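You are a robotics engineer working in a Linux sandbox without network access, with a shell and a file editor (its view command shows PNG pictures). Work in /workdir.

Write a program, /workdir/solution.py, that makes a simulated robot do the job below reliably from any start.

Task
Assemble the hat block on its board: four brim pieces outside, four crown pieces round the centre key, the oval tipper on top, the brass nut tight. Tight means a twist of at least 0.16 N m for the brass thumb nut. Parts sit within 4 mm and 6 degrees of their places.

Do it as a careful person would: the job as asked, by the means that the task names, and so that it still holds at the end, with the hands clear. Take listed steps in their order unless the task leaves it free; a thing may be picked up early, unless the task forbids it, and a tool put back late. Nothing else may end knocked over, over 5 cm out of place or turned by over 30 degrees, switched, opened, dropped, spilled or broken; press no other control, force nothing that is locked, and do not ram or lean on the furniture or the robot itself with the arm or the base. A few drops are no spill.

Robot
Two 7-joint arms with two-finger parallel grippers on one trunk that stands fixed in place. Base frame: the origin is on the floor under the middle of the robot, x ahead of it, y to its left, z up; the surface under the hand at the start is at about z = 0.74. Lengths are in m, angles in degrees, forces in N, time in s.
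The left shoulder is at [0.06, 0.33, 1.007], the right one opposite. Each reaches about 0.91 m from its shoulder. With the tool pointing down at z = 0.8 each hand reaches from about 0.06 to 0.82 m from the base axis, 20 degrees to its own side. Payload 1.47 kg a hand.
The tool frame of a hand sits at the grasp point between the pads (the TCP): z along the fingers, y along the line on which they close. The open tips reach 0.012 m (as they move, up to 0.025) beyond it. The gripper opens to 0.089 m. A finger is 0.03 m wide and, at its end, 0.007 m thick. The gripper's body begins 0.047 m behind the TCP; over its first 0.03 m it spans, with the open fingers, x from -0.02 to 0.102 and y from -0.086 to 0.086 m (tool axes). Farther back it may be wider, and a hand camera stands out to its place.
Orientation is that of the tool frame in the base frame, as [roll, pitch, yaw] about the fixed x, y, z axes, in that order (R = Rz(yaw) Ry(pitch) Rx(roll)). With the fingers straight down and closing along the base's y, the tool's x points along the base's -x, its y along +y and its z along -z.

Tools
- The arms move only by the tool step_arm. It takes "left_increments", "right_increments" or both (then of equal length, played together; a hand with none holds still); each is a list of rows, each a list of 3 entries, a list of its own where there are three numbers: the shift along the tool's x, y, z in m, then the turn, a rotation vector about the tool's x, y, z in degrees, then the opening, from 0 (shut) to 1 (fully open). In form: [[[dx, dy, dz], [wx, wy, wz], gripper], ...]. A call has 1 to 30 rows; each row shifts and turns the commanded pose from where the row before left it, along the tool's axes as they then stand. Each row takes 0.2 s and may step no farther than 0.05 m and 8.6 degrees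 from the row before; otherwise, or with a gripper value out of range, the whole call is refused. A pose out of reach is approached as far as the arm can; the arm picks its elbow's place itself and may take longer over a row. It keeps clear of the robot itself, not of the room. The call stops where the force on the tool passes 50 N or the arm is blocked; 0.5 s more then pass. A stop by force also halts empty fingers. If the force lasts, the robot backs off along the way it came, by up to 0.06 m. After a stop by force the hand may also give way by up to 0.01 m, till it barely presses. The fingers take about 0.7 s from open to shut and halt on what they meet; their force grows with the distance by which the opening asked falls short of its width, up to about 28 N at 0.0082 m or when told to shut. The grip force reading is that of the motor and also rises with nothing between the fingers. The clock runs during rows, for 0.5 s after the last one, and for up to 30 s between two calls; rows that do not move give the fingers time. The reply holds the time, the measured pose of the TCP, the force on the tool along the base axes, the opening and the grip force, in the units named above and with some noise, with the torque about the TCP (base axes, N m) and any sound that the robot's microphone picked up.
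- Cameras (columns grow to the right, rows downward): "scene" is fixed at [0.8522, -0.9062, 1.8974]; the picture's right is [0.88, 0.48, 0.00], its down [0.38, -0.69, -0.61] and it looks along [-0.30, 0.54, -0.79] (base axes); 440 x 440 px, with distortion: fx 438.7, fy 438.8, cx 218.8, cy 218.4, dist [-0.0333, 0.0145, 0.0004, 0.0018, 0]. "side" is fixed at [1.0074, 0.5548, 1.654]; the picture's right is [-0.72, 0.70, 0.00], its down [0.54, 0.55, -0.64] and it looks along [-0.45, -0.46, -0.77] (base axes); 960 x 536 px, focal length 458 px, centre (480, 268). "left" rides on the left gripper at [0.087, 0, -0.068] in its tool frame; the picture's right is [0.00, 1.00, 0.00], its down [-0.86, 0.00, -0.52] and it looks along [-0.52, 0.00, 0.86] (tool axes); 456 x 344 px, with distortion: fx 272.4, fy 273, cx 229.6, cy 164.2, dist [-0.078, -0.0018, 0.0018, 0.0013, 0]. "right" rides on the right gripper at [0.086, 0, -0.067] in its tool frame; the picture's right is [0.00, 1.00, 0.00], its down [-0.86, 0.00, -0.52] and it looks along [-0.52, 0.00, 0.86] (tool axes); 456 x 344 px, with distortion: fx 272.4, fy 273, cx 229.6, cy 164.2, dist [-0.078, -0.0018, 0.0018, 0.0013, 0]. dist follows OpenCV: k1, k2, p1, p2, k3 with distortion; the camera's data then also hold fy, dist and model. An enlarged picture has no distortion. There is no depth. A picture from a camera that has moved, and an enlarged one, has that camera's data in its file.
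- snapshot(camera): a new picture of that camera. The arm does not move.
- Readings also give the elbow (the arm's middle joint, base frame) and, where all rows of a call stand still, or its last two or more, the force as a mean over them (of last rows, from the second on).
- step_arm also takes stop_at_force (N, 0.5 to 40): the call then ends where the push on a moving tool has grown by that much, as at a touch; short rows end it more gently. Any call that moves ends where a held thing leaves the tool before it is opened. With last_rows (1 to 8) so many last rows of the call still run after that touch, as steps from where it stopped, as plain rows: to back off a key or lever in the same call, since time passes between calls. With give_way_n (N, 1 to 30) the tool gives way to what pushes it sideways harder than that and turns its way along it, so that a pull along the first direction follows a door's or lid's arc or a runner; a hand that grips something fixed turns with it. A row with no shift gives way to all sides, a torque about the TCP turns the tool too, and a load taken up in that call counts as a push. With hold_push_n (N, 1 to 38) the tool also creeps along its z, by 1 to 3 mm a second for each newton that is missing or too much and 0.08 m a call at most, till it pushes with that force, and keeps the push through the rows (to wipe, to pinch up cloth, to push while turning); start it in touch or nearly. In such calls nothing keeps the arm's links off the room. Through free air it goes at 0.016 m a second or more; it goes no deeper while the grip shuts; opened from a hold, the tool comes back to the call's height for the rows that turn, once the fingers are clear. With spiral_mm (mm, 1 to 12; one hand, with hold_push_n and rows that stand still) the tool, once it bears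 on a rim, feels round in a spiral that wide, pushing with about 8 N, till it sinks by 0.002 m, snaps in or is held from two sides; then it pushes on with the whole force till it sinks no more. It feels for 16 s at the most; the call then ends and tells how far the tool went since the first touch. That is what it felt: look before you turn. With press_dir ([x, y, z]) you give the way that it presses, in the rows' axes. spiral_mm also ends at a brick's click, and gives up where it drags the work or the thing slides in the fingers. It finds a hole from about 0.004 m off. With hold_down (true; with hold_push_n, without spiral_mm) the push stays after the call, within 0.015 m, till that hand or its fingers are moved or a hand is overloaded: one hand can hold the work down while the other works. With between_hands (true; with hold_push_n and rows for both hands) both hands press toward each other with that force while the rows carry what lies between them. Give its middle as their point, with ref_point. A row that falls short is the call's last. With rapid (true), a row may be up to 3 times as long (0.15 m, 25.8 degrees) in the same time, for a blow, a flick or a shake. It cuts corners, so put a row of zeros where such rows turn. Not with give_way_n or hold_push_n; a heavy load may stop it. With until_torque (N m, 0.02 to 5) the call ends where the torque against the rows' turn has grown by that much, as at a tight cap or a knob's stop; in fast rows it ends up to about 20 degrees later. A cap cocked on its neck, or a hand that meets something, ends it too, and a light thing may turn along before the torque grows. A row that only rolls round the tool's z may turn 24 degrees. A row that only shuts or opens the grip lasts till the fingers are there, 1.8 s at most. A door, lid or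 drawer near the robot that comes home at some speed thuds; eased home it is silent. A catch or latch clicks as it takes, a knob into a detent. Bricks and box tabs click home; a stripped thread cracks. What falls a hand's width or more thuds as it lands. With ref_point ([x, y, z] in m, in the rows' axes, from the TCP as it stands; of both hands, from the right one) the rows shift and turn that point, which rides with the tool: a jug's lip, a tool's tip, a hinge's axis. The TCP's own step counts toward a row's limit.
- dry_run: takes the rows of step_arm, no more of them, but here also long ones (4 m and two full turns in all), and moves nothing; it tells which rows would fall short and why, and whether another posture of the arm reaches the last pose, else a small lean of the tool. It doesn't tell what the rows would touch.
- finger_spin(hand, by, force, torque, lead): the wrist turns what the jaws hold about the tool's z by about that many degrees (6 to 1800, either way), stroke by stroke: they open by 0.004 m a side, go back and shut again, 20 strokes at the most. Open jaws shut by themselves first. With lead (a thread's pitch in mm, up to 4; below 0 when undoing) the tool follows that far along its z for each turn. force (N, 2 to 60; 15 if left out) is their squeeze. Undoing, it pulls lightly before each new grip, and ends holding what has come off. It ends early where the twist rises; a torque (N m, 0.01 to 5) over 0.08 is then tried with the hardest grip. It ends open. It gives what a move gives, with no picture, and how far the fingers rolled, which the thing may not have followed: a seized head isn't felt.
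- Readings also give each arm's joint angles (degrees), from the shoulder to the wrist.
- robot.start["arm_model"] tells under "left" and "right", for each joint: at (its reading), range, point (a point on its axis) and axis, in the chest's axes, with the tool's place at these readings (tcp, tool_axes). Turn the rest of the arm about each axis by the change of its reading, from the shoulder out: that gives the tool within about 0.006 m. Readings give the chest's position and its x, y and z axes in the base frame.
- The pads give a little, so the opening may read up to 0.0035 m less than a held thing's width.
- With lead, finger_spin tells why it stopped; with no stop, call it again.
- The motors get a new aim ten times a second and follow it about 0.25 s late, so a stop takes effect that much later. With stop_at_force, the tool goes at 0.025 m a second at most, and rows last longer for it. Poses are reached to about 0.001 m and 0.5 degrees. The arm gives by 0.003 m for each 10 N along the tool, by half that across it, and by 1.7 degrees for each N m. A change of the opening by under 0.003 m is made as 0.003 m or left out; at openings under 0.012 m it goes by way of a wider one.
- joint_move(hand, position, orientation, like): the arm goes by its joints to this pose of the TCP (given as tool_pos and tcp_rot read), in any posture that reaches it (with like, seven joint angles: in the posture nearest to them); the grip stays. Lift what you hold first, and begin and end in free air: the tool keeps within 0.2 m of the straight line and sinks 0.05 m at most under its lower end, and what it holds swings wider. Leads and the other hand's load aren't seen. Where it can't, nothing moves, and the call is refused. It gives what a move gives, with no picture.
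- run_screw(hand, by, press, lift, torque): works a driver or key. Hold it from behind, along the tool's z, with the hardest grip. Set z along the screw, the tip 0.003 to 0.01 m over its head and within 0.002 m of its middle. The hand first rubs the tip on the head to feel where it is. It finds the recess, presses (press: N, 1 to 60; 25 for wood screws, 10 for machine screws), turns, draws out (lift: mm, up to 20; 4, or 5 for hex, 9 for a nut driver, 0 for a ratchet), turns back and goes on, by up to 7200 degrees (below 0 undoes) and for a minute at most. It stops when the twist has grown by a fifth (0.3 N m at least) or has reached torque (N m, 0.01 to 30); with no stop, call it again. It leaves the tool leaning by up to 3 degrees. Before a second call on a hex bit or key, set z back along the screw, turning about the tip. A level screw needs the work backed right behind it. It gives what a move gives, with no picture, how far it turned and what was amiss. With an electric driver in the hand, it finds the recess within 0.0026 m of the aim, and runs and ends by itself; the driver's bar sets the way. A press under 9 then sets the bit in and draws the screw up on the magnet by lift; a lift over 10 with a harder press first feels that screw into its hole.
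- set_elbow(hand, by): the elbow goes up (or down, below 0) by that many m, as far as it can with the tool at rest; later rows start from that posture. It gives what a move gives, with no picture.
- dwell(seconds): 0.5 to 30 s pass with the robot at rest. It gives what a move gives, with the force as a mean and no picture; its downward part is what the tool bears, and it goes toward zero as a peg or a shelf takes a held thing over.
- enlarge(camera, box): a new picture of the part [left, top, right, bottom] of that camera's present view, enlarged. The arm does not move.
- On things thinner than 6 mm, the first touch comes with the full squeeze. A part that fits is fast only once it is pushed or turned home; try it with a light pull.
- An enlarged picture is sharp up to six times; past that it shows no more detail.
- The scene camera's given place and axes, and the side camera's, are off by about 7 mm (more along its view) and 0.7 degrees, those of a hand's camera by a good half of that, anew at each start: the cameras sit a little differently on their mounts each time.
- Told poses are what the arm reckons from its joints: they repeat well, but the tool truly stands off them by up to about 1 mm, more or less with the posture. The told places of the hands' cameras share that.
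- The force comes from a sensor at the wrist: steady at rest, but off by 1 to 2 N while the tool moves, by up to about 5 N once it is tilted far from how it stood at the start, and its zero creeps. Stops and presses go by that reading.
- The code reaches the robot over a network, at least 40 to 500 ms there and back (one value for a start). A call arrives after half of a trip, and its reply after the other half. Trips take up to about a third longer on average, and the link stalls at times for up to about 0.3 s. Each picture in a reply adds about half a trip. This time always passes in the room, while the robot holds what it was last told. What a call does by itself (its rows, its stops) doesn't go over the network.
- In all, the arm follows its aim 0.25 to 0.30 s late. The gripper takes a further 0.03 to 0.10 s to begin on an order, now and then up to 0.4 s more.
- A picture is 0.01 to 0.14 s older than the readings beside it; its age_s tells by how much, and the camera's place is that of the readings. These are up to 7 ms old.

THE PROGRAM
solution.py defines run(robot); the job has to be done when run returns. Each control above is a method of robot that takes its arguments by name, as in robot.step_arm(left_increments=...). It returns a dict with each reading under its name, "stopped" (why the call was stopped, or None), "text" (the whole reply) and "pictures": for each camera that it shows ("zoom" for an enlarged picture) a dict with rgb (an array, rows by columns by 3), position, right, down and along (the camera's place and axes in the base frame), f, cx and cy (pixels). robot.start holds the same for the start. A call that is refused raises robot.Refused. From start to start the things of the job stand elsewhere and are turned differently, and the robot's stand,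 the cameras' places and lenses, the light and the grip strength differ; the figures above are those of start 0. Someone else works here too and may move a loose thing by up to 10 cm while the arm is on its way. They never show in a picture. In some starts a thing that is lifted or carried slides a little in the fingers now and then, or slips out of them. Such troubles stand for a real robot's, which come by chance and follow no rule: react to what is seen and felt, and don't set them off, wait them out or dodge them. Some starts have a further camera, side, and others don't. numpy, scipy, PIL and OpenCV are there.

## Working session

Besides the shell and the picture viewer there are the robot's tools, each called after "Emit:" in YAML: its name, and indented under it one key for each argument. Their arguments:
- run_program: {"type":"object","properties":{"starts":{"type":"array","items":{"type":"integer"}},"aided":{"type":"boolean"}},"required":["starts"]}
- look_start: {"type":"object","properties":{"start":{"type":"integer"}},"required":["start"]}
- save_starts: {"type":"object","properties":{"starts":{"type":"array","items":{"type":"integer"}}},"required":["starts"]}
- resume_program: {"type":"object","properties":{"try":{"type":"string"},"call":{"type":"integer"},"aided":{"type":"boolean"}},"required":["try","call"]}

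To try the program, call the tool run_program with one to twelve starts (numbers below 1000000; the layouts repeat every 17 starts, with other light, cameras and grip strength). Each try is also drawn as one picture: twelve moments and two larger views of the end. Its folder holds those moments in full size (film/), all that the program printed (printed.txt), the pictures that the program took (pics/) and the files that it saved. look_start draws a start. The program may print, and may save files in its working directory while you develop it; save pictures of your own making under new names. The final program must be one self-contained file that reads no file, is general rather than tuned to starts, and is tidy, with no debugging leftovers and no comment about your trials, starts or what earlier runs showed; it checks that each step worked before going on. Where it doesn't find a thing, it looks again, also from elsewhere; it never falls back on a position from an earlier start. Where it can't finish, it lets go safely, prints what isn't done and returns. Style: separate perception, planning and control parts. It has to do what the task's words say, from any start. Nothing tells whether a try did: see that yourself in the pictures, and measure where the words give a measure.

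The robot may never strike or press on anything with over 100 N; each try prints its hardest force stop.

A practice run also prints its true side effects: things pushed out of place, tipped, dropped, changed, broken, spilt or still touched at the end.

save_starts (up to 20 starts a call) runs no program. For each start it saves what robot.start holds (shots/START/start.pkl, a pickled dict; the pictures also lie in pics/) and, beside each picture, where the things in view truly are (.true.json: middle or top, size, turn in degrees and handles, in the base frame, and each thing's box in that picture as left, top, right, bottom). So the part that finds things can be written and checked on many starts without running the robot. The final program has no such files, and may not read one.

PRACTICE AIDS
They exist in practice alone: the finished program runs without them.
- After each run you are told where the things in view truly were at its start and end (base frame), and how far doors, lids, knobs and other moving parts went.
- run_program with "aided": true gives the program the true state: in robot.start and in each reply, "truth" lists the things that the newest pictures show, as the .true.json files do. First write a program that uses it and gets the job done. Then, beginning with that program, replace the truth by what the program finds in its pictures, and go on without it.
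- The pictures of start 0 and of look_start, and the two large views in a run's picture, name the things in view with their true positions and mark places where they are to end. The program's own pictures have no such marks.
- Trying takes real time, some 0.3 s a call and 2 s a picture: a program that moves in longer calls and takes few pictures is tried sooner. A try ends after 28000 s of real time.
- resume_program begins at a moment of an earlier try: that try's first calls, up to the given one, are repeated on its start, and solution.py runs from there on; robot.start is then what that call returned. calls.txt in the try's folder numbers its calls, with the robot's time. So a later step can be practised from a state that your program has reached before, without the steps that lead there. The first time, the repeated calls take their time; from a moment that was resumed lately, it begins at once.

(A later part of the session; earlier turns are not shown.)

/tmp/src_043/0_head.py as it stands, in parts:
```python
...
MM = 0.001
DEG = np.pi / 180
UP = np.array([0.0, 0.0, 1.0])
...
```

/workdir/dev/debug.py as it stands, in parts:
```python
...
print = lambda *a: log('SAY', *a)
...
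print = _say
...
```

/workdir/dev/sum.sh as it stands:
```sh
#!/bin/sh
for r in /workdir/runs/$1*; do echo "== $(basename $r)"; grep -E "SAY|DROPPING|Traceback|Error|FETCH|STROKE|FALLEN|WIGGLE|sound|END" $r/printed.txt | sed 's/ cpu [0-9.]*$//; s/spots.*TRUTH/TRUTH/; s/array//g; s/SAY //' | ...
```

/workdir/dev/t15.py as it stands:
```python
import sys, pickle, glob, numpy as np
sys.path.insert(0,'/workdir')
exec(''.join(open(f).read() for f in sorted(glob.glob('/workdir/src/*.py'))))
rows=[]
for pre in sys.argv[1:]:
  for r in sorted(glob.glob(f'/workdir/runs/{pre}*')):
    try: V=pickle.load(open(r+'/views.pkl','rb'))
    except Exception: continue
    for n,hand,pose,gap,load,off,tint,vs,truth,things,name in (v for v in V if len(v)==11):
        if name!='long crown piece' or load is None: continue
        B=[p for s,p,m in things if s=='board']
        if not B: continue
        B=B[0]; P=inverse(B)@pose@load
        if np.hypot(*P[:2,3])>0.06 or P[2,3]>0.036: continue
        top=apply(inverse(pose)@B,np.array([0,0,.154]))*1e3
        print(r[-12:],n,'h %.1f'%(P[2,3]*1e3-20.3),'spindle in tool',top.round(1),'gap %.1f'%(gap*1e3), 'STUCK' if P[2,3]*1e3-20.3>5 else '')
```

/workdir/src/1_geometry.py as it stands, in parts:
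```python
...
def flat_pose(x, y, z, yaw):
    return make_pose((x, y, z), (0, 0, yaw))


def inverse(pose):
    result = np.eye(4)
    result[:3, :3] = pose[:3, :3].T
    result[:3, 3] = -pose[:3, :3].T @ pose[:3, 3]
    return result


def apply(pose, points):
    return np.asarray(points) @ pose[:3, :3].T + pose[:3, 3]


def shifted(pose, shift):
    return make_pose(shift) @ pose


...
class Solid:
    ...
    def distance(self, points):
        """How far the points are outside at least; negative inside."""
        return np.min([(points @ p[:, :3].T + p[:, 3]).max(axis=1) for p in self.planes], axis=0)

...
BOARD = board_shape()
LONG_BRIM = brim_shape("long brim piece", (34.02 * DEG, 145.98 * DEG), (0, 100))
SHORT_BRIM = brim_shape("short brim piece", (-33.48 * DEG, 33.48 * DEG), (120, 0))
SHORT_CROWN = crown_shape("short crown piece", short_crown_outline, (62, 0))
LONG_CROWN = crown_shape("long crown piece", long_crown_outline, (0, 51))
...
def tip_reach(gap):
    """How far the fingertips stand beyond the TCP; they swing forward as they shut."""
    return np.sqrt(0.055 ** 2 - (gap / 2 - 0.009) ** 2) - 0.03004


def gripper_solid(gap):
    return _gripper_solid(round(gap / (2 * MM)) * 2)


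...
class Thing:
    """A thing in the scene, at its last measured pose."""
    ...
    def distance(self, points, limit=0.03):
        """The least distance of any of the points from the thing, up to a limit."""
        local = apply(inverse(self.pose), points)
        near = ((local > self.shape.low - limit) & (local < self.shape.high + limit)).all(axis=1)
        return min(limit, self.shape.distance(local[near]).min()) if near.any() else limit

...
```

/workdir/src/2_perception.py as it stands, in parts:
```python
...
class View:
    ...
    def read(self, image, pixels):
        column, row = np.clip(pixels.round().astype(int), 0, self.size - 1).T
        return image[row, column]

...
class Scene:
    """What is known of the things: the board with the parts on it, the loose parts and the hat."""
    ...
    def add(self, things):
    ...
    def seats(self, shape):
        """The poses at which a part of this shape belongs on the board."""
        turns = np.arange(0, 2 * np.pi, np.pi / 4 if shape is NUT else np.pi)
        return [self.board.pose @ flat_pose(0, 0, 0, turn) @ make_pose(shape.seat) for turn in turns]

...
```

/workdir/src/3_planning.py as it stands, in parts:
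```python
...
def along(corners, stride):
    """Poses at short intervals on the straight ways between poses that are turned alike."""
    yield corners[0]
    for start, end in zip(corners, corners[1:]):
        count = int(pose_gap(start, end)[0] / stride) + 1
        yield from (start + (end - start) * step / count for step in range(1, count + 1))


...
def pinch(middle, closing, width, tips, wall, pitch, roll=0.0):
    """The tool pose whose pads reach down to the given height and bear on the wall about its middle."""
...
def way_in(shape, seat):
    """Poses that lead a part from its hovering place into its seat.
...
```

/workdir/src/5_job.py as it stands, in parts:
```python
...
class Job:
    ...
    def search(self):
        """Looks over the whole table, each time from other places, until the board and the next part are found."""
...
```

Emit:
run_program:
  starts: [124,125,126,128,129,130]
  aided: true

```text
start 124: the program ran to its end; ended at 1165 s after 543 calls; force stops 0; side effects: none; picture: runs/054_start124/film.png
truly, at the start (base frame, m): block board middle [0.476, 0.145, 0.817], turned -3.0 degrees; long brim piece middle [0.358, 0.454, 0.751], turned -88.0 degrees; long brim piece middle [0.492, 0.469, 0.751], turned -102.0 degrees; short brim piece middle [0.695, 0.345, 0.751], turned 90.0 degrees; short brim piece middle [0.804, 0.545, 0.751], turned 5.0 degrees; short crown piece middle [0.44, -0.073, 0.79], turned -109.0 degrees; short crown piece middle [0.466, -0.169, 0.79], turned -29.0 degrees; long crown piece middle [0.619, -0.177, 0.79], turned -28.0 degrees; long crown piece middle [0.614, -0.333, 0.79], turned 151.0 degrees; centre key block middle [0.388, -0.342, 0.798], turned 158.0 degrees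; oval tipper middle [0.316, -0.101, 0.75], turned -95.0 degrees; brass thumb nut middle [0.403, -0.263, 0.75], turned -170.0 degrees; blocked hat middle [0.81, 0.15, 0.792], turned -90.0 degrees
truly, at the end (base frame, m): block board middle [0.476, 0.145, 0.817], turned -3.0 degrees; long brim piece middle [0.48, 0.238, 0.771], turned -2.0 degrees; long brim piece middle [0.473, 0.052, 0.771], turned 178.0 degrees; short brim piece middle [0.596, 0.139, 0.771], turned -3.0 degrees; short brim piece middle [0.356, 0.151, 0.771], turned 177.0 degrees; short crown piece middle [0.411, 0.149, 0.81], turned 177.0 degrees; short crown piece middle [0.54, 0.142, 0.81], turned -3.0 degrees; long crown piece middle [0.479, 0.2, 0.81], turned -3.0 degrees; long crown piece middle [0.473, 0.091, 0.81], turned 177.0 degrees; centre key block middle [0.476, 0.146, 0.818], turned 177.0 degrees; oval tipper middle [0.476, 0.146, 0.87], turned 177.0 degrees; brass thumb nut middle [0.476, 0.145, 0.891], turned -177.0 degrees

start 125: the program ran to its end; ended at 1099 s after 610 calls; force stops 0; side effects: none; picture: runs/054_start125/film.png
truly, at the start (base frame, m): block board middle [0.5, -0.02, 0.817], turned -90.0 degrees; long brim piece middle [0.372, 0.318, 0.751], turned 94.0 degrees; long brim piece middle [0.527, 0.302, 0.751], turned -94.0 degrees; short brim piece middle [0.684, 0.236, 0.751], turned 33.0 degrees; short brim piece middle [0.869, 0.302, 0.751], turned 143.0 degrees; short crown piece middle [0.39, -0.553, 0.79], turned -137.0 degrees; short crown piece middle [0.474, -0.26, 0.79], turned -47.0 degrees; long crown piece middle [0.666, -0.293, 0.79], turned 147.0 degrees; long crown piece middle [0.665, -0.501, 0.79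], turned 27.0 degrees; centre key block middle [0.515, -0.479, 0.798], turned -97.0 degrees; oval tipper middle [0.355, -0.287, 0.75], turned -100.0 degrees; brass thumb nut middle [0.386, -0.43, 0.75], turned 27.0 degrees
truly, at the end (base frame, m): block board middle [0.5, -0.02, 0.817], turned -90.0 degrees; long brim piece middle [0.408, -0.02, 0.771], turned 90.0 degrees; long brim piece middle [0.593, -0.019, 0.771], turned -89.0 degrees; short brim piece middle [0.501, 0.1, 0.771], turned 90.0 degrees; short brim piece middle [0.499, -0.14, 0.771], turned -90.0 degrees; short crown piece middle [0.5, -0.085, 0.81], turned -90.0 degrees; short crown piece middle [0.5, 0.044, 0.81], turned 90.0 degrees; long crown piece middle [0.555, -0.02, 0.81], turned -90.0 degrees; long crown piece middle [0.445, -0.02, 0.81], turned 90.0 degrees; centre key block middle [0.5, -0.02, 0.818], turned 90.0 degrees; oval tipper middle [0.5, -0.02, 0.87], turned -90.0 degrees; brass thumb nut middle [0.5, -0.02, 0.891], turned 69.0 degrees

start 126: the program ran to its end; ended at 1339 s after 726 calls; force stops 0; side effects: none; picture: runs/054_start126/film.png
truly, at the start (base frame, m): block board middle [0.436, 0.053, 0.817], turned -93.0 degrees; long brim piece middle [0.347, 0.428, 0.751], turned -93.0 degrees; long brim piece middle [0.494, 0.446, 0.751], turned -97.0 degrees; short brim piece middle [0.701, 0.269, 0.751], turned -100.0 degrees; short brim piece middle [0.674, 0.504, 0.751], turned 31.0 degrees; short crown piece middle [0.448, -0.194, 0.79], turned -67.0 degrees; short crown piece middle [0.425, -0.299, 0.79], turned 105.0 degrees; long crown piece middle [0.617, -0.185, 0.79], turned -15.0 degrees; long crown piece middle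 [0.687, -0.368, 0.79], turned 49.0 degrees; centre key block middle [0.484, -0.429, 0.798], turned -7.0 degrees; oval tipper middle [0.345, -0.262, 0.75], turned -92.0 degrees; brass thumb nut middle [0.386, -0.391, 0.75], turned 81.0 degrees; blocked hat middle [0.81, 0.05, 0.792], turned -90.0 degrees
truly, at the end (base frame, m): block board middle [0.436, 0.053, 0.817], turned -93.0 degrees; long brim piece middle [0.344, 0.059, 0.771], turned 87.0 degrees; long brim piece middle [0.528, 0.048, 0.771], turned -93.0 degrees; short brim piece middle [0.429, -0.066, 0.771], turned -93.0 degrees; short brim piece middle [0.442, 0.173, 0.771], turned 87.0 degrees; short crown piece middle [0.439, 0.118, 0.81], turned 87.0 degrees; short crown piece middle [0.432, -0.011, 0.81], turned -93.0 degrees; long crown piece middle [0.381, 0.057, 0.81], turned 86.0 degrees; long crown piece middle [0.491, 0.051, 0.81], turned -92.0 degrees; centre key block middle [0.436, 0.053, 0.818], turned 87.0 degrees; oval tipper middle [0.436, 0.053, 0.87], turned -92.0 degrees; brass thumb nut middle [0.436, 0.053, 0.891], turned 67.0 degrees

start 128: the program ran to its end; ended at 948 s after 493 calls; force stops 0; side effects: none; picture: runs/054_start128/film.png
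truly, at the start (base frame, m): block board middle [0.442, 0.112, 0.817], turned -94.0 degrees; long brim piece middle [0.349, 0.51, 0.751], turned -100.0 degrees; long brim piece middle [0.477, 0.45, 0.751], turned -92.0 degrees; short brim piece middle [0.682, 0.335, 0.751], turned -86.0 degrees; short brim piece middle [0.65, 0.499, 0.751], turned 75.0 degrees; short crown piece middle [0.655, -0.112, 0.79], turned -136.0 degrees; short crown piece middle [0.521, -0.131, 0.79], turned -110.0 degrees; long crown piece middle [0.546, -0.411, 0.79], turned 169.0 degrees; long crown piece middle [0.645, -0.244, 0.79], turned 178.0 degrees; centre key block middle [0.5, -0.233, 0.798], turned -67.0 degrees; oval tipper middle [0.354, -0.174, 0.75], turned -122.0 degrees; brass thumb nut middle [0.392, -0.353, 0.75], turned 50.0 degrees
truly, at the end (base frame, m): block board middle [0.442, 0.112, 0.817], turned -94.0 degrees; long brim piece middle [0.35, 0.119, 0.771], turned 86.0 degrees; long brim piece middle [0.535, 0.106, 0.771], turned -93.0 degrees; short brim piece middle [0.435, -0.007, 0.771], turned -94.0 degrees; short brim piece middle [0.45, 0.231, 0.771], turned 86.0 degrees; short crown piece middle [0.438, 0.048, 0.81], turned -93.0 degrees; short crown piece middle [0.446, 0.176, 0.81], turned 86.0 degrees; long crown piece middle [0.497, 0.108, 0.81], turned -94.0 degrees; long crown piece middle [0.388, 0.115, 0.81], turned 86.0 degrees; centre key block middle [0.442, 0.112, 0.818], turned 86.0 degrees; oval tipper middle [0.443, 0.113, 0.87], turned -93.0 degrees; brass thumb nut middle [0.442, 0.112, 0.891], turned 91.0 degrees

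start 129: the program ran to its end; ended at 1099 s after 581 calls; force stops 0; side effects: none; picture: runs/054_start129/film.png
truly, at the start (base frame, m): block board middle [0.424, 0.085, 0.817], turned 87.0 degrees; long brim piece middle [0.28, 0.425, 0.751], turned -89.0 degrees; long brim piece middle [0.442, 0.442, 0.751], turned 94.0 degrees; short brim piece middle [0.677, 0.389, 0.751], turned 92.0 degrees; short brim piece middle [0.617, 0.567, 0.751], turned 124.0 degrees; short crown piece middle [0.448, -0.162, 0.79], turned 49.0 degrees; short crown piece middle [0.294, -0.43, 0.79], turned 95.0 degrees; long crown piece middle [0.634, -0.151, 0.79], turned -173.0 degrees; long crown piece middle [0.533, -0.292, 0.79], turned -179.0 degrees; centre key block middle [0.377, -0.343, 0.798], turned -83.0 degrees; oval tipper middle [0.317, -0.168, 0.75], turned -86.0 degrees; brass thumb nut middle [0.23, 0.036, 0.75], turned 138.0 degrees; blocked hat middle [0.76, 0.1, 0.792], turned -90.0 degrees
truly, at the end (base frame, m): block board middle [0.424, 0.085, 0.817], turned 87.0 degrees; long brim piece middle [0.331, 0.09, 0.771], turned 87.0 degrees; long brim piece middle [0.517, 0.078, 0.771], turned -94.0 degrees; short brim piece middle [0.432, 0.204, 0.771], turned 86.0 degrees; short brim piece middle [0.417, -0.034, 0.771], turned -93.0 degrees; short crown piece middle [0.427, 0.149, 0.81], turned 87.0 degrees; short crown piece middle [0.42, 0.021, 0.81], turned -93.0 degrees; long crown piece middle [0.369, 0.088, 0.81], turned 86.0 degrees; long crown piece middle [0.479, 0.082, 0.81], turned -94.0 degrees; centre key block middle [0.424, 0.085, 0.818], turned 87.0 degrees; oval tipper middle [0.424, 0.085, 0.87],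 turned -94.0 degrees; brass thumb nut middle [0.424, 0.085, 0.891], turned 177.0 degrees

start 130: the program ran to its end; ended at 1235 s after 524 calls; force stops 0; side effects: none; picture: runs/054_start130/film.png
truly, at the start (base frame, m): block board middle [0.486, 0.167, 0.817], turned -90.0 degrees; long brim piece middle [0.392, 0.544, 0.751], turned -96.0 degrees; long brim piece middle [0.525, 0.503, 0.751], turned -91.0 degrees; short brim piece middle [0.7, 0.425, 0.751], turned 98.0 degrees; short brim piece middle [0.699, 0.577, 0.751], turned 74.0 degrees; short crown piece middle [0.488, -0.046, 0.79], turned -84.0 degrees; short crown piece middle [0.454, -0.137, 0.79], turned -76.0 degrees; long crown piece middle [0.642, -0.066, 0.79], turned 14.0 degrees; long crown piece middle [0.56, -0.25, 0.79], turned 72.0 degrees; centre key block middle [0.431, -0.303, 0.798], turned 8.0 degrees; oval tipper middle [0.348, -0.101, 0.75], turned -92.0 degrees; brass thumb nut middle [0.364, -0.22, 0.75], turned -119.0 degrees
truly, at the end (base frame, m): block board middle [0.486, 0.167, 0.817], turned -90.0 degrees; long brim piece middle [0.393, 0.167, 0.771], turned 90.0 degrees; long brim piece middle [0.579, 0.168, 0.771], turned -90.0 degrees; short brim piece middle [0.485, 0.287, 0.771], turned 90.0 degrees; short brim piece middle [0.487, 0.048, 0.771], turned -89.0 degrees; short crown piece middle [0.486, 0.103, 0.81], turned -90.0 degrees; short crown piece middle [0.485, 0.232, 0.81], turned 90.0 degrees; long crown piece middle [0.431, 0.167, 0.81], turned 91.0 degrees; long crown piece middle [0.54, 0.168, 0.81], turned -89.0 degrees; centre key block middle [0.486, 0.167, 0.818], turned 91.0 degrees; oval tipper middle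 [0.486, 0.168, 0.87], turned -89.0 degrees; brass thumb nut middle [0.486, 0.167, 0.891], turned -87.0 degrees
```

```bash
cd /workdir; W=260 dev/sum.sh 054; export OMP_NUM_THREADS=1; python3 dev/t15.py 054 2>&1 | tail -15
```

```text
== 054_start124
[133 262] Looking again, because the short brim piece is not where it was.
[425 799]   WIGGLE True [-0.1 -0.4 -2.2]
[428 801] The centre key did not go in; trying again.
[439 834]   WIGGLE True [-0.2  0.5 -1.8]
[481 913]   WIGGLE True [0.  0.4 1.7]
[543 1165] END TRUE board [0.476, 0.145] -3.0 lbp(-0.9 0.6 -0.8|1 t0) lbp(-1.9 0.6 -0.8|1 t0) sbp(1.6 0.3 -0.8|0 t0) sbp(1.6 0.3 -0.8|0 t0) scp(1.4 -0.6 -0.3|0 t0) scp(0.3 0.4 -0.3|0 t0) lcp(0.1 0.8 -0.3|0 t0) lcp(0.2 -0.2 -0.3|0 t0) ck(-0.1 1.0 -0.8|0 t0) t(-
== 054_start125
[104 177] Looking again, because the part left the fingers.
[201 314] PLAN short brim piece left at [0.87  0.302] c4.5 p38 r-0 g(3,-27) o73 FETCH[0.4  0.21] lean 0->0
[362 582] Looking again, because the long crown piece has to be gripped anew.
[508 810]   WIGGLE True [ 2.  -0.4 -1.1]
[610 1099] END TRUE board [0.5, -0.02] -90.0 lbp(0.0 -0.5 -0.8|0 t0) lbp(-1.0 0.5 -0.8|1 t0) sbp(1.5 -1.0 -0.8|0 t0) sbp(1.5 -1.0 -0.8|0 t0) scp(1.3 0.0 -0.3|0 t0) scp(0.3 -0.0 -0.3|0 t0) lcp(0.0 0.8 -0.3|0 t0) lcp(0.0 0.7 -0.3|0 t0) ck(0.0 0.0 -0.8|0 t0) t(0.
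== 054_start126
[183 319]   sound ['heard: thud']
[183 319] Looking again, because the part left the fingers.
[375 633] Looking again, because the long crown piece has to be gripped anew.
[381 644]   sound ['heard: thud']
[381 644] Looking again, because the part left the fingers.
[396 662] FALLEN long crown piece 0.76 (([ 0.523, -0.309,  0.762]), ([-0.11, -0.99, -0.05]), '-3') TRUTH [([0.381, 0.057, 0.81], 0), ([0.522, -0.308, 0.764], 93)]
[403 674] PLAN STROKE long crown piece right tipping at [ 0.523 -0.309  0.762] slant 5 to [ 0.493 -0.187  0.783]
[429 718] FALLEN long crown piece 0.88 (([ 0.505, -0.248,  0.788]), ([-0.,  0.,  1.]), '-2') TRUTH [([0.381, 0.057, 0.81], 0), ([0.504, -0.247, 0.79], 0)]
[451 755] Looking again, because the long crown piece has to be gripped anew.
[478 803] FALLEN long crown piece 0.79 (([ 0.478, -0.301,  0.762]), ([-0.12, -0.99, -0.05]), '-5') TRUTH [([0.381, 0.057, 0.81], 0), ([0.477, -0.299, 0.764], 93)]
[485 817] PLAN STROKE long crown piece right tipping at [ 0.478 -0.301  0.762] slant 5 to [ 0.584 -0.232  0.783]
[531 891] Looking again, because the part left the fingers.
[622 1036]   WIGGLE True [-0.5 -1.1 -2. ]
[726 1338] END TRUE board [0.436, 0.053] -93.0 lbp(1.2 -0.3 -0.8|0 t0) lbp(0.2 -0.3 -0.8|0 t0) sbp(0.7 -0.8 -0.8|0 t0) sbp(1.6 0.3 -0.8|0 t0) scp(1.3 0.4 -0.3|0 t0) scp(0.4 -0.6 -0.3|0 t0) lcp(1.1 0.9 -0.3|-1 t0) lcp(-0.9 0.8 -0.3|1 t0) ck(0.0 0.0 -0.8|0 t0) t
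== 054_start128
[44 65] FALLEN long brim piece 0.69 (([0.349, 0.509, 0.751]), ([-0.  , -0.01,  1.  ]), '-1') TRUTH [([0.349, 0.51, 0.751], 0), ([0.477, 0.45, 0.751], 0)]
[44 65] FALLEN long brim piece 0.67 (([0.477, 0.449, 0.751]), ([0.01, 0.03, 1.  ]), '-2') TRUTH [([0.349, 0.51, 0.751], 0), ([0.477, 0.45, 0.751], 0)]
[44 65] FALLEN short brim piece 0.72 (([0.651, 0.498, 0.751]), ([0.03, 0.  , 1.  ]), '-2') TRUTH [([0.682, 0.335, 0.751], 0), ([0.65, 0.499, 0.751], 0)]
[44 65] FALLEN short brim piece 0.70 (([0.682, 0.334, 0.751]), ([ 0.02, -0.  ,  1.  ]), '-1') TRUTH [([0.682, 0.335, 0.751], 0), ([0.65, 0.499, 0.751], 0)]
[493 948] END TRUE board [0.442, 0.112] -94.0 lbp(0.6 -0.2 -0.8|0 t0) lbp(-0.5 0.7 -0.8|1 t0) sbp(0.7 1.3 -0.8|0 t0) sbp(0.8 0.3 -0.8|0 t0) scp(0.4 0.5 -0.3|1 t0) scp(0.4 0.5 -0.3|0 t0) lcp(0.2 0.9 -0.3|0 t0) lcp(-0.8 -0.2 -0.3|0 t0) ck(0.0 0.0 -0.8|0 t0) t(-1
== 054_start129
[61 109] Looking again, because the long brim piece is not where it was.
[217 355]   sound ['heard: thud']
[217 355] Looking again, because the part left the fingers.
[458 745]   WIGGLE True [-0.1  1.  -1.9]
[463 770]   WIGGLE True [-0.1  0.3 -0.3]
[465 771] The centre key did not go in; trying again.
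[581 1099] END TRUE board [0.424, 0.085] 87.0 lbp(0.1 0.7 -0.8|0 t0) lbp(2.1 0.8 -0.8|-1 t0) sbp(0.7 -1.8 -0.8|-1 t0) sbp(0.7 -0.8 -0.8|0 t0) scp(0.3 0.4 -0.3|0 t0) scp(0.4 -0.6 -0.3|0 t0) lcp(0.1 0.8 -0.3|-1 t0) lcp(0.1 0.8 -0.3|-1 t0) ck(-0.0 0.0 -0.8|0 t0) 
== 054_start130
[100 221] Looking again, because the long brim piece is not where it was.
[524 1235] END TRUE board [0.486, 0.167] -90.0 lbp(-0.0 0.5 -0.8|0 t0) lbp(-1.0 0.5 -0.8|0 t0) sbp(1.5 1.0 -0.8|0 t0) sbp(0.5 1.0 -0.8|1 t0) scp(0.3 0.0 -0.3|0 t0) scp(1.3 1.0 -0.3|0 t0) lcp(-0.0 0.7 -0.3|1 t0) lcp(-1.0 -0.2 -0.3|1 t0) ck(0.0 0.0 -0.8|1 t0) t(
054_start124 343 h 1.1 spindle in tool [-16.8 -59.  -59.7] gap 52.5 
054_start124 383 h 2.5 spindle in tool [ 16.5  62.  -57.3] gap 52.5 
054_start125 425 h 1.7 spindle in tool [-17.2  61.5 -59.1] gap 52.0 
054_start125 465 h 1.1 spindle in tool [-17.6 -59.7 -59.1] gap 52.4 
054_start126 348 h 1.6 spindle in tool [-16.6  57.8 -59.8] gap 51.6 
054_start126 584 h 1.8 spindle in tool [ 15.6 -59.8 -57.9] gap 51.6 
054_start128 309 h 1.2 spindle in tool [-19.1 -60.8 -58. ] gap 52.5 
054_start128 349 h 1.0 spindle in tool [-17.3 -61.2 -58.3] gap 52.5 
054_start129 375 h 1.3 spindle in tool [-17.5 -60.2 -58.3] gap 52.4 
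054_start129 415 h 1.8 spindle in tool [-15.6 -59.9 -59.4] gap 52.4 
054_start130 341 h 1.6 spindle in tool [-19.7  60.5 -57.3] gap 51.5 
054_start130 381 h 1.3 spindle in tool [ 17.  -60.2 -57.9] gap 51.9 
```

```bash
cd /workdir && awk '{n=substr($1,2)+0} n>=355 && n<=480' runs/054_start126/printed.txt | grep -v "stopped\|asm True" | cut -c1-250
```

```text
[359 597] INSP 0.88 0.94 0.90 0.93 0.84 0.93 0.97 TRUE board [0.436, 0.053] -93.0 lbp(1.2 -0.3 -0.8|0 t0) lbp(0.2 -0.3 -0.8|0 t0) sbp(1.7 -0.7 -0.8|0 t0) sbp(1.6 0.3 -0.8|0 t0) scp(1.3 0.4 -0.3|0 t0) scp(0.4 -0.6 -0.3|0 t0) lcp(1.1 0.9 -0.3|-1 t0)
[359 597] PLAN long crown piece right at [ 0.688 -0.369] c0.7 p-8 r-0 g(-9,3) o75 seat[0.49 0.05] cpu 0.1
[363 605]   loose 0.98 [ 686.9 -370.6  790. ] 48.8
[364 606]   gap 74.8 -> 74.8 e (0.2 -0.3 -0.2|0.0 -0.1 0.1) [-0.4  0.5 -0.3]
[366 612]   feel  (0.3 0.4 1.0|-0.0 -0.4 0.2) e (0.1 0.0 0.7|0.0 -0.1 0.2) [-0.6  0.1 -0.2] 
[367 612]   loose 0.98 [ 686.8 -370.4  790. ] 48.8
[368 614]   feel  (-0.0 0.2 -0.2|-0.0 -0.4 0.2) e (-0.0 0.2 0.5|0.0 -0.1 0.2) [-0.3  0.4 -0.1] 
[369 617]   feel  (1.0 0.2 1.2|-0.0 -0.4 0.2) e (0.8 0.4 1.8|0.0 -0.1 0.2) [-0.3  0.3 -0.2] 
[370 619]   gap 0.0 -> 51.9 e (0.5 0.5 1.9|0.2 -0.1 0.1) [1.5 1.4 2.2]
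[375 633]   held 0.84 (9.2 2.5 24.7|5.1 27.4 1.9) cpu 1.3
[375 633] SAY Looking again, because the long crown piece has to be gripped anew.
[375 633]   TRUTH lcp[0.498, 0.059, 0.941] y-95.0 t27
[377 636]   held 0.93 (7.4 4.3 27.7|3.6 27.0 -0.5) cpu 0.0
[380 642]   held 0.89 (13.4 4.1 29.4|4.8 45.6 -1.2) cpu 0.3
[381 644]   sound ['heard: thud']
[381 644] SAY Looking again, because the part left the fingers.
[381 644]   TRUTH lcp[0.53, -0.313, 0.766] y-167.0 t102
[396 662] FALLEN long crown piece 0.76 (array([ 0.523, -0.309,  0.762]), array([-0.11, -0.99, -0.05]), '-3') spots [[0.52, -0.31, 0.78], [0.59, -0.28, 0.79]] 1 TRUTH [([0.381, 0.057, 0.81], 0), ([0.522, -0.308, 0.764], 93)] cpu 5.9
[396 662] UPDATE True 5 missing [] cpu 8.2
[403 674] INSP 0.88 0.95 0.89 0.94 0.86 0.93 0.95 TRUE board [0.436, 0.053] -93.0 lbp(1.2 -0.3 -0.8|0 t0) lbp(0.2 -0.3 -0.8|0 t0) sbp(1.7 -0.7 -0.8|0 t0) sbp(1.6 0.3 -0.8|0 t0) scp(1.3 0.4 -0.3|0 t0) scp(0.4 -0.6 -0.3|0 t0) lcp(1.1 0.9 -0.3|-1 t0)
[403 674] PLAN STROKE long crown piece right tipping at [ 0.523 -0.309  0.762] slant 5 to [ 0.493 -0.187  0.783] cpu 0.2
[407 680]   loose 0.75 [ 523.9 -308.6  762.4] -166.3
[408 682]   gap 20.0 -> 20.0 e (-0.5 -0.1 -0.3|0.2 -0.0 -0.3) [-0.1  0.3 -0.1]
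[410 690]   feel  (0.4 -1.4 -0.4|0.1 0.0 -0.1) e (0.2 -1.1 -0.5|0.2 -0.0 0.1) [-0.3  0.3 -0.2] 
[411 692]   feel TOUCH (0.4 -1.0 14.4|0.1 -0.1 -0.1) e (0.0 0.0 0.0|0.0 0.0 0.0) [-0.3  0.4  1.4] [13.2, 10.7, -2.0, 130.6, -7.3, 38.6, -86.9]
[429 718] FALLEN long crown piece 0.88 (array([ 0.505, -0.248,  0.788]), array([-0.,  0.,  1.]), '-2') spots [[0.5, -0.24, 0.79]] 2 TRUTH [([0.381, 0.057, 0.81], 0), ([0.504, -0.247, 0.79], 0)] cpu 1.6
[429 718] UPDATE True 5 missing [] cpu 4.2
[436 726] INSP 0.89 0.94 0.89 0.93 0.84 0.94 0.97 TRUE board [0.436, 0.053] -93.0 lbp(1.2 -0.3 -0.8|0 t0) lbp(0.2 -0.3 -0.8|0 t0) sbp(1.7 -0.7 -0.8|0 t0) sbp(1.6 0.3 -0.8|0 t0) scp(1.3 0.4 -0.3|0 t0) scp(0.4 -0.6 -0.3|0 t0) lcp(1.1 0.9 -0.3|-1 t0)
[436 726] PLAN long crown piece right at [ 0.505 -0.248] c0.7 p-8 r-0 g(-9,3) o75 seat[0.49 0.05] cpu 0.1
[440 732]   loose 0.95 [ 506.6 -248.1  790. ] -168.2
[441 734]   gap 74.8 -> 74.8 e (-0.1 0.1 -0.0|-0.1 0.2 -0.0) [-0.4  0.3 -0.2]
[443 740]   feel  (0.8 -0.0 -1.5|-0.1 0.1 -0.3) e (0.3 -0.2 -1.5|-0.1 0.2 -0.1) [-0.4  0.4 -0.3] 
[444 740]   loose 0.85 [ 506.3 -248.1  790. ] -168.1
[445 741]   feel  (-0.1 0.2 0.5|-0.1 0.1 -0.3) e (0.1 -0.0 -1.0|-0.1 0.2 -0.2) [-0.2  0.3 -0.1] 
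[446 744]   feel  (-0.0 -0.2 0.5|-0.1 0.1 -0.4) e (0.1 -0.3 -0.7|-0.1 0.2 -0.3) [-0.4  0.4 -0.3] 
[447 746]   gap 0.0 -> 51.9 e (0.2 0.0 -0.5|-0.1 -0.0 -0.2) [ 0.   0.6 -0.1]
[451 755]   held 0.69 (9.3 -1.5 1.8|1.6 43.6 -3.0) cpu 1.4
[451 755] SAY Looking again, because the long crown piece has to be gripped anew.
[451 755]   TRUTH lcp[0.499, 0.07, 0.937] y-98.0 t50
[453 758]   held 0.90 (15.8 0.8 28.6|7.5 46.9 2.2) cpu 1.2
[456 765]   held 0.80 (5.6 2.9 26.1|7.6 19.8 1.6) cpu 1.1
[459 776]   feel  (0.5 1.1 0.8|0.0 -0.2 0.1) e (0.4 1.2 -1.1|-0.0 -0.1 0.2) [-1.2  0.7 -4. ] 
[460 779]   feel TOUCH (0.0 0.5 12.5|0.0 -0.3 0.1) e (0.0 0.0 0.0|0.0 0.0 0.0) [-1.5  0.6 -2.3] [14.7, 20.3, 16.0, 175.6, 15.7, -78.8, -5.8]
[461 780]   gap 57.0 -> 57.1 e (0.1 -0.2 0.2|0.0 0.0 0.0) [-1.3  0.1 -0.4]
[462 784]   feel  (-0.0 0.9 0.4|0.0 0.0 0.0) e (-0.0 0.8 0.5|0.0 0.0 0.0) [-1.   0.9 -0.7] 
[478 803] FALLEN long crown piece 0.79 (array([ 0.478, -0.301,  0.762]), array([-0.12, -0.99, -0.05]), '-5') spots [[0.48, -0.27, 0.79], [0.55, -0.41, 0.76], [0.51, -0.18, 0.85]] 1 TRUTH [([0.381, 0.057, 0.81], 0), ([0.477, -0.299, 0.764], 93)] cpu 7
[478 803] UPDATE True 5 missing [] cpu 10.2
```

```bash
cd /workdir && cat > dev/t17.py <<'E'
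import re,glob,sys
# first 'held' measure after each take, by part
for f in sorted(glob.glob('/workdir/runs/0[3-9]*/printed.txt')):
    cur=None; out=[]
    for l in open(f):
        m=re.search(r'PLAN (.*?) (left|right) at .* c[\d.]+ (p-?\d+) r-?\d+ (g\S+)',l)
        if m: cur=m.groups(); done=False; continue
        if 'PLAN' in l: cur=None
        if cur and sys.argv[1] in cur[0] and not done:
            m=re.search(r'held ([\d.]+) \((\S+) (\S+) (\S+)\|(\S+) (\S+) (\S+)\)',l)
            if m:
                v=list(map(float,m.groups())); out.append('%s%s[%.0f %.0f|%.0f]'%(cur[2],cur[3][1:cur[3].index(',')]+')',v[1],v[3],v[5])); done=True
            elif 'left the fingers' in l: out.append('%s%s LOST'%(cur[2],cur[3])); done=True
    if out: print(f.split('/')[-2],' '.join(out))
E
python3 dev/t17.py "long crown"
```

```text
041_start100 p0(14)[-0 0|-1] p0(14)[0 -0|0]
041_start101 p0(14)[-0 -0|-0] p0(14)[0 -0|0]
041_start102 p0(14)[0 0|0] p0(14)[1 -0|1]
041_start103 p0(14)[0 -1|0] p0(-14)[-1 -1|0]
041_start104 p0(-14)[-0 -0|-1] p0(14)[0 1|1]
041_start105 p0(-14)[-3 4|2] p0(-14)[0 -0|0] p0(14)[-1 -1|-1]
041_start106 p0(-14)[7 2|-6] p0(-14)[-0 -1|0] p0(14)[0 0|0]
041_start107 p0(-14)[1 0|0] p0(-14)[1 -0|0]
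041_start108 p0(14)[-1 -1|-1] p0(-14)[-1 -1|-0]
041_start109 p0(14)[-0 0|-0] p0(-14)[-0 -0|-0]
041_start110 p0(-14)[0 -1|0] p22(1)[-0 0|0]
041_start111 p0(-14)[0 -0|1] p0(-14)[-0 -0|0]
042_start113 p0(14)[-1 -0|-0] p0(14)[-0 0|0]
042_start114 p0(-14)[-0 -1|0] p0(14)[-0 -1|-0]
042_start115 p0(-14)[0 -0|1] p0(-14)[4 5|-3] p0(14)[0 0|1]
042_start116 p0(14)[-1 0|-0] p0g(-14,3) LOST p0(-14)[0 -0|0]
042_start117 p0(14)[0 1|0] p0(14)[-1 -1|-2]
042_start118 p0(14)[-0 -0|0] p0(14)[-1 -0|0]
042_start119 p0(14)[-1 -0|-0] p0(14)[0 -1|0] p0(-14)[1 10|-4] p0(14)[-2 1|-0]
042_start120 p0(14)[-0 -1|0] p0(-14)[-0 -1|-0]
042_start121 p0(-14)[-2 4|2] p0(14)[-1 -0|-1]
044_start202 p0(14)[0 -1|0] p0(14)[1 -1|1]
049_start122 p0(-14)[0 -1|0] p0(14)[-0 -0|0]
049_start123 p0(-14)[-1 -0|0] p0(14)[0 -0|0]
049_start124 p0(-14)[-1 0|0]
049_start125 p0(14)[-0 -0|-0] p0(-14)[-0 -1|-0]
049_start126 p0(14)[-1 -1|-0] p0g(14,3) LOST p0(14)[-2 -1|0] p0g(-14,3) LOST p0(-14)[-3 1|2] p0(14)[-0 -2|-1]
049_start127 p0(-14)[-1 -1|-0] p8(14)[-0 -0|-1] p0(-14)[-1 -1|-1]
053_start124 p8(9)[3 1|-7] p-8(-9)[1 -0|1] p8(-9)[-0 -1|-0]
054_start124 p-8(-9)[-1 -0|0] p8(-9)[-2 -0|-0]
054_start125 p-8(9)[1 2|0] p-8(9)[-0 -1|-0] p-8(-9)[-0 -1|-0]
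054_start126 p-8(9)[-1 -1|-2] p-8(-9)[9 25|27] p-8(-9)[9 2|44] p8g(9,3) LOST p8(9)[-1 -1|-2]
054_start128 p-8(-9)[-1 -1|-0] p-8(-9)[-0 -1|0]
054_start129 p-8(-9)[0 -1|1] p-8(-9)[0 -2|2]
054_start130 p-8(9)[-1 1|0] p8(9)[-0 -0|-0]
```

```bash
cd /workdir && awk '{n=substr($1,2)+0} n>=340 && n<=400' runs/054_start125/printed.txt | grep -v "stopped\|asm True" | cut -c1-200; awk '{n=substr($1,2)+0} n>=505 && n<=560' runs/054_start126/printed.txt | grep -v "stopped\|asm True" | cut -c1-200
```

```text
[346 553] INSP 0.93 0.95 0.94 0.90 0.86 0.83 TRUE board [0.5, -0.02] -90.0 lbp(0.0 -0.5 -0.8|0 t0) lbp(-1.0 0.5 -0.8|1 t0) sbp(1.5 -1.0 -0.8|0 t0) sbp(1.5 -1.0 -0.8|0 t0) scp(1.3 0.0 -0.3|0 t0) scp(0.
[346 553] PLAN long crown piece right at [ 0.665 -0.501] c0.7 p-8 r-0 g(9,3) o75 seat[ 0.45 -0.02] cpu 0.2
[350 559]   loose 0.94 [ 666.4 -500.4  790. ] 27.0
[351 560]   gap 74.8 -> 74.9 e (-0.2 0.7 0.1|-0.2 -0.1 -0.1) [0.1 0.1 0.6]
[353 565]   feel  (-0.7 -0.8 -0.6|-0.3 0.1 0.1) e (-0.7 -0.2 -0.9|-0.2 -0.1 0.0) [0.2 0.  0.4] 
[354 565]   loose 0.79 [ 666.5 -500.2  790. ] 26.5
[355 567]   feel  (0.2 -0.1 -0.3|-0.2 0.2 0.1) e (-0.5 -0.3 -1.2|-0.1 0.0 0.0) [0.3 0.1 0.5] 
[356 570]   feel  (-0.6 -0.2 0.5|-0.2 0.2 0.1) e (-1.0 -0.4 -0.6|-0.1 0.0 0.0) [0.1 0.4 0.2] 
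[357 571]   gap 0.0 -> 51.7 e (-1.0 -0.3 -0.3|-0.1 0.0 0.1) [-0.5  0.7  0.7]
[362 582]   held 0.99 (0.9 -1.0 2.0|-3.5 0.2 -0.5) cpu 0.0
[362 582] SAY Looking again, because the long crown piece has to be gripped anew.
[362 582]   TRUTH lcp[0.438, -0.023, 0.969] y91.0 t7
[364 584]   held 0.98 (0.6 -0.8 1.7|-3.5 0.1 -0.5) cpu 0.0
[366 588]   held 0.97 (1.3 -2.2 4.5|-6.9 0.4 -0.2) cpu 0.0
[369 597]   feel  (-0.0 -1.0 -0.1|-0.1 0.0 0.3) e (-0.7 -1.6 -2.1|-0.0 -0.1 0.3) [ 0.4  0.1 -3. ] 
[370 600]   feel  (-0.1 -0.2 0.0|-0.1 0.0 0.3) e (-0.7 -1.8 -2.1|-0.0 -0.1 0.3) [ 0.   0.4 -2.9] 
[371 602]   feel TOUCH (0.2 -0.3 21.0|-0.1 0.0 0.3) e (0.0 0.0 0.0|0.0 0.0 0.0) [-0.3  0.2 -2. ] [0.7, 13.7, 0.3, 125.6, 8.1, 49.9, -9.0]
[372 603]   gap 63.9 -> 64.1 e (0.1 0.1 0.1|0.0 0.0 0.0) [0.  0.4 0.6]
[373 607]   feel  (-0.5 -0.1 0.8|-0.0 0.0 0.0) e (-0.4 -0.1 0.8|0.0 0.0 0.0) [0.2 0.2 0.2] 
[389 625] UPDATE True 5 missing [] cpu 1.6
[396 631] INSP 0.92 0.96 0.93 0.91 0.85 0.85 TRUE board [0.5, -0.02] -90.0 lbp(0.0 -0.5 -0.8|0 t0) lbp(-1.0 0.5 -0.8|1 t0) sbp(1.5 -1.0 -0.8|0 t0) sbp(1.5 -1.0 -0.8|0 t0) scp(1.3 0.0 -0.3|0 t0) scp(0.
[396 631] PLAN long crown piece right at [ 0.488 -0.301] c0.7 p-8 r-0 g(9,3) o75 seat[ 0.45 -0.02] cpu 0.1
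[400 636]   loose 0.94 [ 489.5 -299.9  790. ] 4.7
[511 862] UPDATE True 5 missing [] cpu 2.4
[518 868] INSP 0.88 0.94 0.89 0.93 0.85 0.93 0.96 TRUE board [0.436, 0.053] -93.0 lbp(1.2 -0.3 -0.8|0 t0) lbp(0.2 -0.3 -0.8|0 t0) sbp(1.7 -0.7 -0.8|0 t0) sbp(1.6 0.3 -0.8|0 t0) scp(1.3 0.4 -0.3|0 t0) 
[518 868] PLAN long crown piece right at [ 0.533 -0.262] c0.7 p8 r-0 g(9,3) o75 seat[0.49 0.05] cpu 0.1
[522 875]   loose 0.97 [ 532.6 -262.3  790. ] 122.9
[523 876]   gap 74.8 -> 74.8 e (-0.2 -0.7 0.1|0.2 0.1 -0.1) [-0.2  0.2 -0.1]
[525 882]   feel  (0.4 -0.5 -0.5|0.0 0.1 -0.1) e (0.2 -0.8 -0.7|0.1 0.2 -0.2) [ 0.   0.1 -0.2] 
[526 882]   loose 0.87 [ 532.3 -262.4  790. ] 122.9
[527 883]   feel  (0.5 -0.1 -0.3|0.1 0.1 0.0) e (0.7 -0.9 -1.0|0.2 0.1 -0.1) [-0.2  0.1 -0.3] 
[528 886]   feel  (0.5 0.7 0.1|0.0 0.1 -0.1) e (1.0 -0.1 -0.8|0.1 0.2 -0.2) [-0.3  0.1 -0.1] 
[529 888]   gap 0.0 -> 51.9 e (0.7 -0.3 -0.4|0.1 0.2 -0.2) [-0.9 -0.2 -0.1]
[531 891] SAY Looking again, because the part left the fingers.
[531 891]   TRUTH 
[547 911] UPDATE True 5 missing [] cpu 2.5
[554 917] INSP 0.88 0.94 0.89 0.94 0.85 0.94 0.96 TRUE board [0.436, 0.053] -93.0 lbp(1.2 -0.3 -0.8|0 t0) lbp(0.2 -0.3 -0.8|0 t0) sbp(1.7 -0.7 -0.8|0 t0) sbp(1.6 0.3 -0.8|0 t0) scp(1.3 0.4 -0.3|0 t0) 
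[554 917] PLAN long crown piece right at [ 0.541 -0.256] c0.7 p8 r-0 g(9,3) o75 seat[0.49 0.05] cpu 0.1
[558 924]   loose 0.95 [ 540.8 -256.6  790. ] 124.0
[559 925]   gap 74.8 -> 74.5 e (-0.6 -0.0 -0.1|-0.2 -0.2 -0.1) [-0.3  0.1  0. ]
```

```bash
cd /workdir && export OMP_NUM_THREADS=1; cat > /tmp/r3.py <<'E'
import sys
sys.argv=['x']
exec(open('/workdir/dev/lib.py').read())
sc=Scene(); sc.add([Thing(BOARD,flat_pose(.5,0,.74,0))])
for s in (LONG_BRIM,SHORT_BRIM,SHORT_CROWN): sc.mounted+=[Thing(s,p) for p in sc.seats(s)]
sc.mounted.append(Thing(LONG_CROWN,sc.seats(LONG_CROWN)[1]))
seat=sc.seats(LONG_CROWN)[0]
for tips in (45.5,43,41,39):
  for x,p,flip in ((8.3,-8,0),(8.3,8,np.pi),(7,-8,0),(6,-8,0),(9.5,-4,0),(10.5,-4,0),(11.5,0,0)):
    pose=pinch((x*MM,2.9*MM),np.pi/2+flip,52.8*MM,tips*MM,100*MM,p*DEG)
    tool=way_in(LONG_CROWN,seat)[-1]@pose
    sk=gripper_solid(52.8*MM+5*MM).skin
    ways=[apply(q,sk) for q in along([tool,shifted(tool,0.06*UP)],0.004)]
    d={o.shape.name[:7]:1 for o in sc.things}
    for o in sc.things: d[o.shape.name[:7]]=min(d[o.shape.name[:7]],min(o.distance(w) for w in ways))
    palm=sk[sk[:,2]<-0.045]
    tipedge=apply(pose,[[-.015,0,tip_reach(.0528)],[.015,0,tip_reach(.0528)]])*1e3
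    zc=np.interp(0,*(tipedge[np.argsort(tipedge[:,0])][:,[0,2]].T))
    print(tips,x,p,'board %.1f shortc %.1f palm %.1f'%(d['board']*1e3,d['short c']*1e3,LONG_CROWN.distance(apply(pose,palm)).min()*1e3),'spindle',(apply(inverse(tool),[.5,0,.894])*1e3).round(1),'tip x',tipedge[:,0].round(1),'contact z %.1f'%zc)
E
python3 /tmp/r3.py
```

```text
45.5 8.3 -8 board 1.0 shortc 2.8 palm 13.4 spindle [-17.   60.8 -58. ] tip x [-9.1 20.6] contact z 48.4
45.5 8.3 8 board 1.5 shortc 2.9 palm 13.3 spindle [ 17.  -60.8 -58. ] tip x [20.6 -9.1] contact z 48.4
45.5 7 -8 board 0.1 shortc 4.1 palm 13.4 spindle [-15.8  60.8 -58.1] tip x [-10.4  19.3] contact z 48.2
45.5 6 -8 board -0.5 shortc 4.8 palm 13.4 spindle [-14.8  60.8 -58.3] tip x [-11.4  18.3] contact z 48.1
45.5 9.5 -4 board 0.4 shortc 4.0 palm 14.2 spindle [-14.   60.8 -59.8] tip x [-6.8 23.2] contact z 47.1
45.5 10.5 -4 board 1.1 shortc 3.0 palm 14.2 spindle [-15.   60.8 -59.8] tip x [-5.8 24.2] contact z 47.2
45.5 11.5 0 board 0.0 shortc 3.7 palm 13.9 spindle [-11.5  60.8 -61.6] tip x [-3.5 26.5] contact z 45.5
43 8.3 -8 board 1.0 shortc 2.5 palm 10.9 spindle [-17.4  60.8 -60.4] tip x [-9.1 20.6] contact z 45.9
43 8.3 8 board 1.4 shortc 2.6 palm 10.8 spindle [ 17.4 -60.8 -60.4] tip x [20.6 -9.1] contact z 45.9
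43 7 -8 board 0.0 shortc 3.7 palm 10.9 spindle [-16.1  60.8 -60.6] tip x [-10.4  19.3] contact z 45.7
43 6 -8 board -0.6 shortc 4.6 palm 10.9 spindle [-15.1  60.8 -60.8] tip x [-11.4  18.3] contact z 45.6
43 9.5 -4 board 0.3 shortc 3.8 palm 11.7 spindle [-14.1  60.8 -62.3] tip x [-6.8 23.2] contact z 44.6
43 10.5 -4 board 1.0 shortc 2.9 palm 11.7 spindle [-15.1  60.8 -62.2] tip x [-5.8 24.2] contact z 44.7
43 11.5 0 board 0.0 shortc 3.7 palm 11.4 spindle [-11.5  60.8 -64.1] tip x [-3.5 26.5] contact z 43.0
41 8.3 -8 board 0.9 shortc 2.3 palm 8.9 spindle [-17.7  60.8 -62.4] tip x [-9.1 20.6] contact z 43.9
41 8.3 8 board 1.3 shortc 2.4 palm 8.8 spindle [ 17.7 -60.8 -62.4] tip x [20.6 -9.1] contact z 43.9
41 7 -8 board -0.1 shortc 3.5 palm 8.9 spindle [-16.4  60.8 -62.6] tip x [-10.4  19.3] contact z 43.7
41 6 -8 board -0.7 shortc 4.3 palm 8.9 spindle [-15.4  60.8 -62.7] tip x [-11.4  18.3] contact z 43.6
41 9.5 -4 board 0.2 shortc 3.7 palm 9.7 spindle [-14.3  60.8 -64.3] tip x [-6.8 23.2] contact z 42.6
41 10.5 -4 board 1.0 shortc 2.7 palm 9.7 spindle [-15.3  60.8 -64.2] tip x [-5.8 24.2] contact z 42.7
41 11.5 0 board -0.0 shortc 3.7 palm 9.4 spindle [-11.5  60.8 -66.1] tip x [-3.5 26.5] contact z 41.0
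39 8.3 -8 board 0.8 shortc 2.0 palm 6.9 spindle [-17.9  60.8 -64.4] tip x [-9.1 20.6] contact z 41.9
39 8.3 8 board 1.3 shortc 2.3 palm 6.8 spindle [ 17.9 -60.8 -64.4] tip x [20.6 -9.1] contact z 41.9
39 7 -8 board -0.1 shortc 3.2 palm 6.9 spindle [-16.7  60.8 -64.6] tip x [-10.4  19.3] contact z 41.7
39 6 -8 board -0.8 shortc 4.2 palm 6.9 spindle [-15.7  60.8 -64.7] tip x [-11.4  18.3] contact z 41.6
39 9.5 -4 board 0.1 shortc 3.6 palm 7.7 spindle [-14.4  60.8 -66.3] tip x [-6.8 23.2] contact z 40.6
39 10.5 -4 board 0.9 shortc 2.6 palm 7.7 spindle [-15.4  60.8 -66.2] tip x [-5.8 24.2] contact z 40.7
39 11.5 0 board -0.1 shortc 3.7 palm 7.4 spindle [-11.5  60.8 -68.1] tip x [-3.5 26.5] contact z 39.0
```

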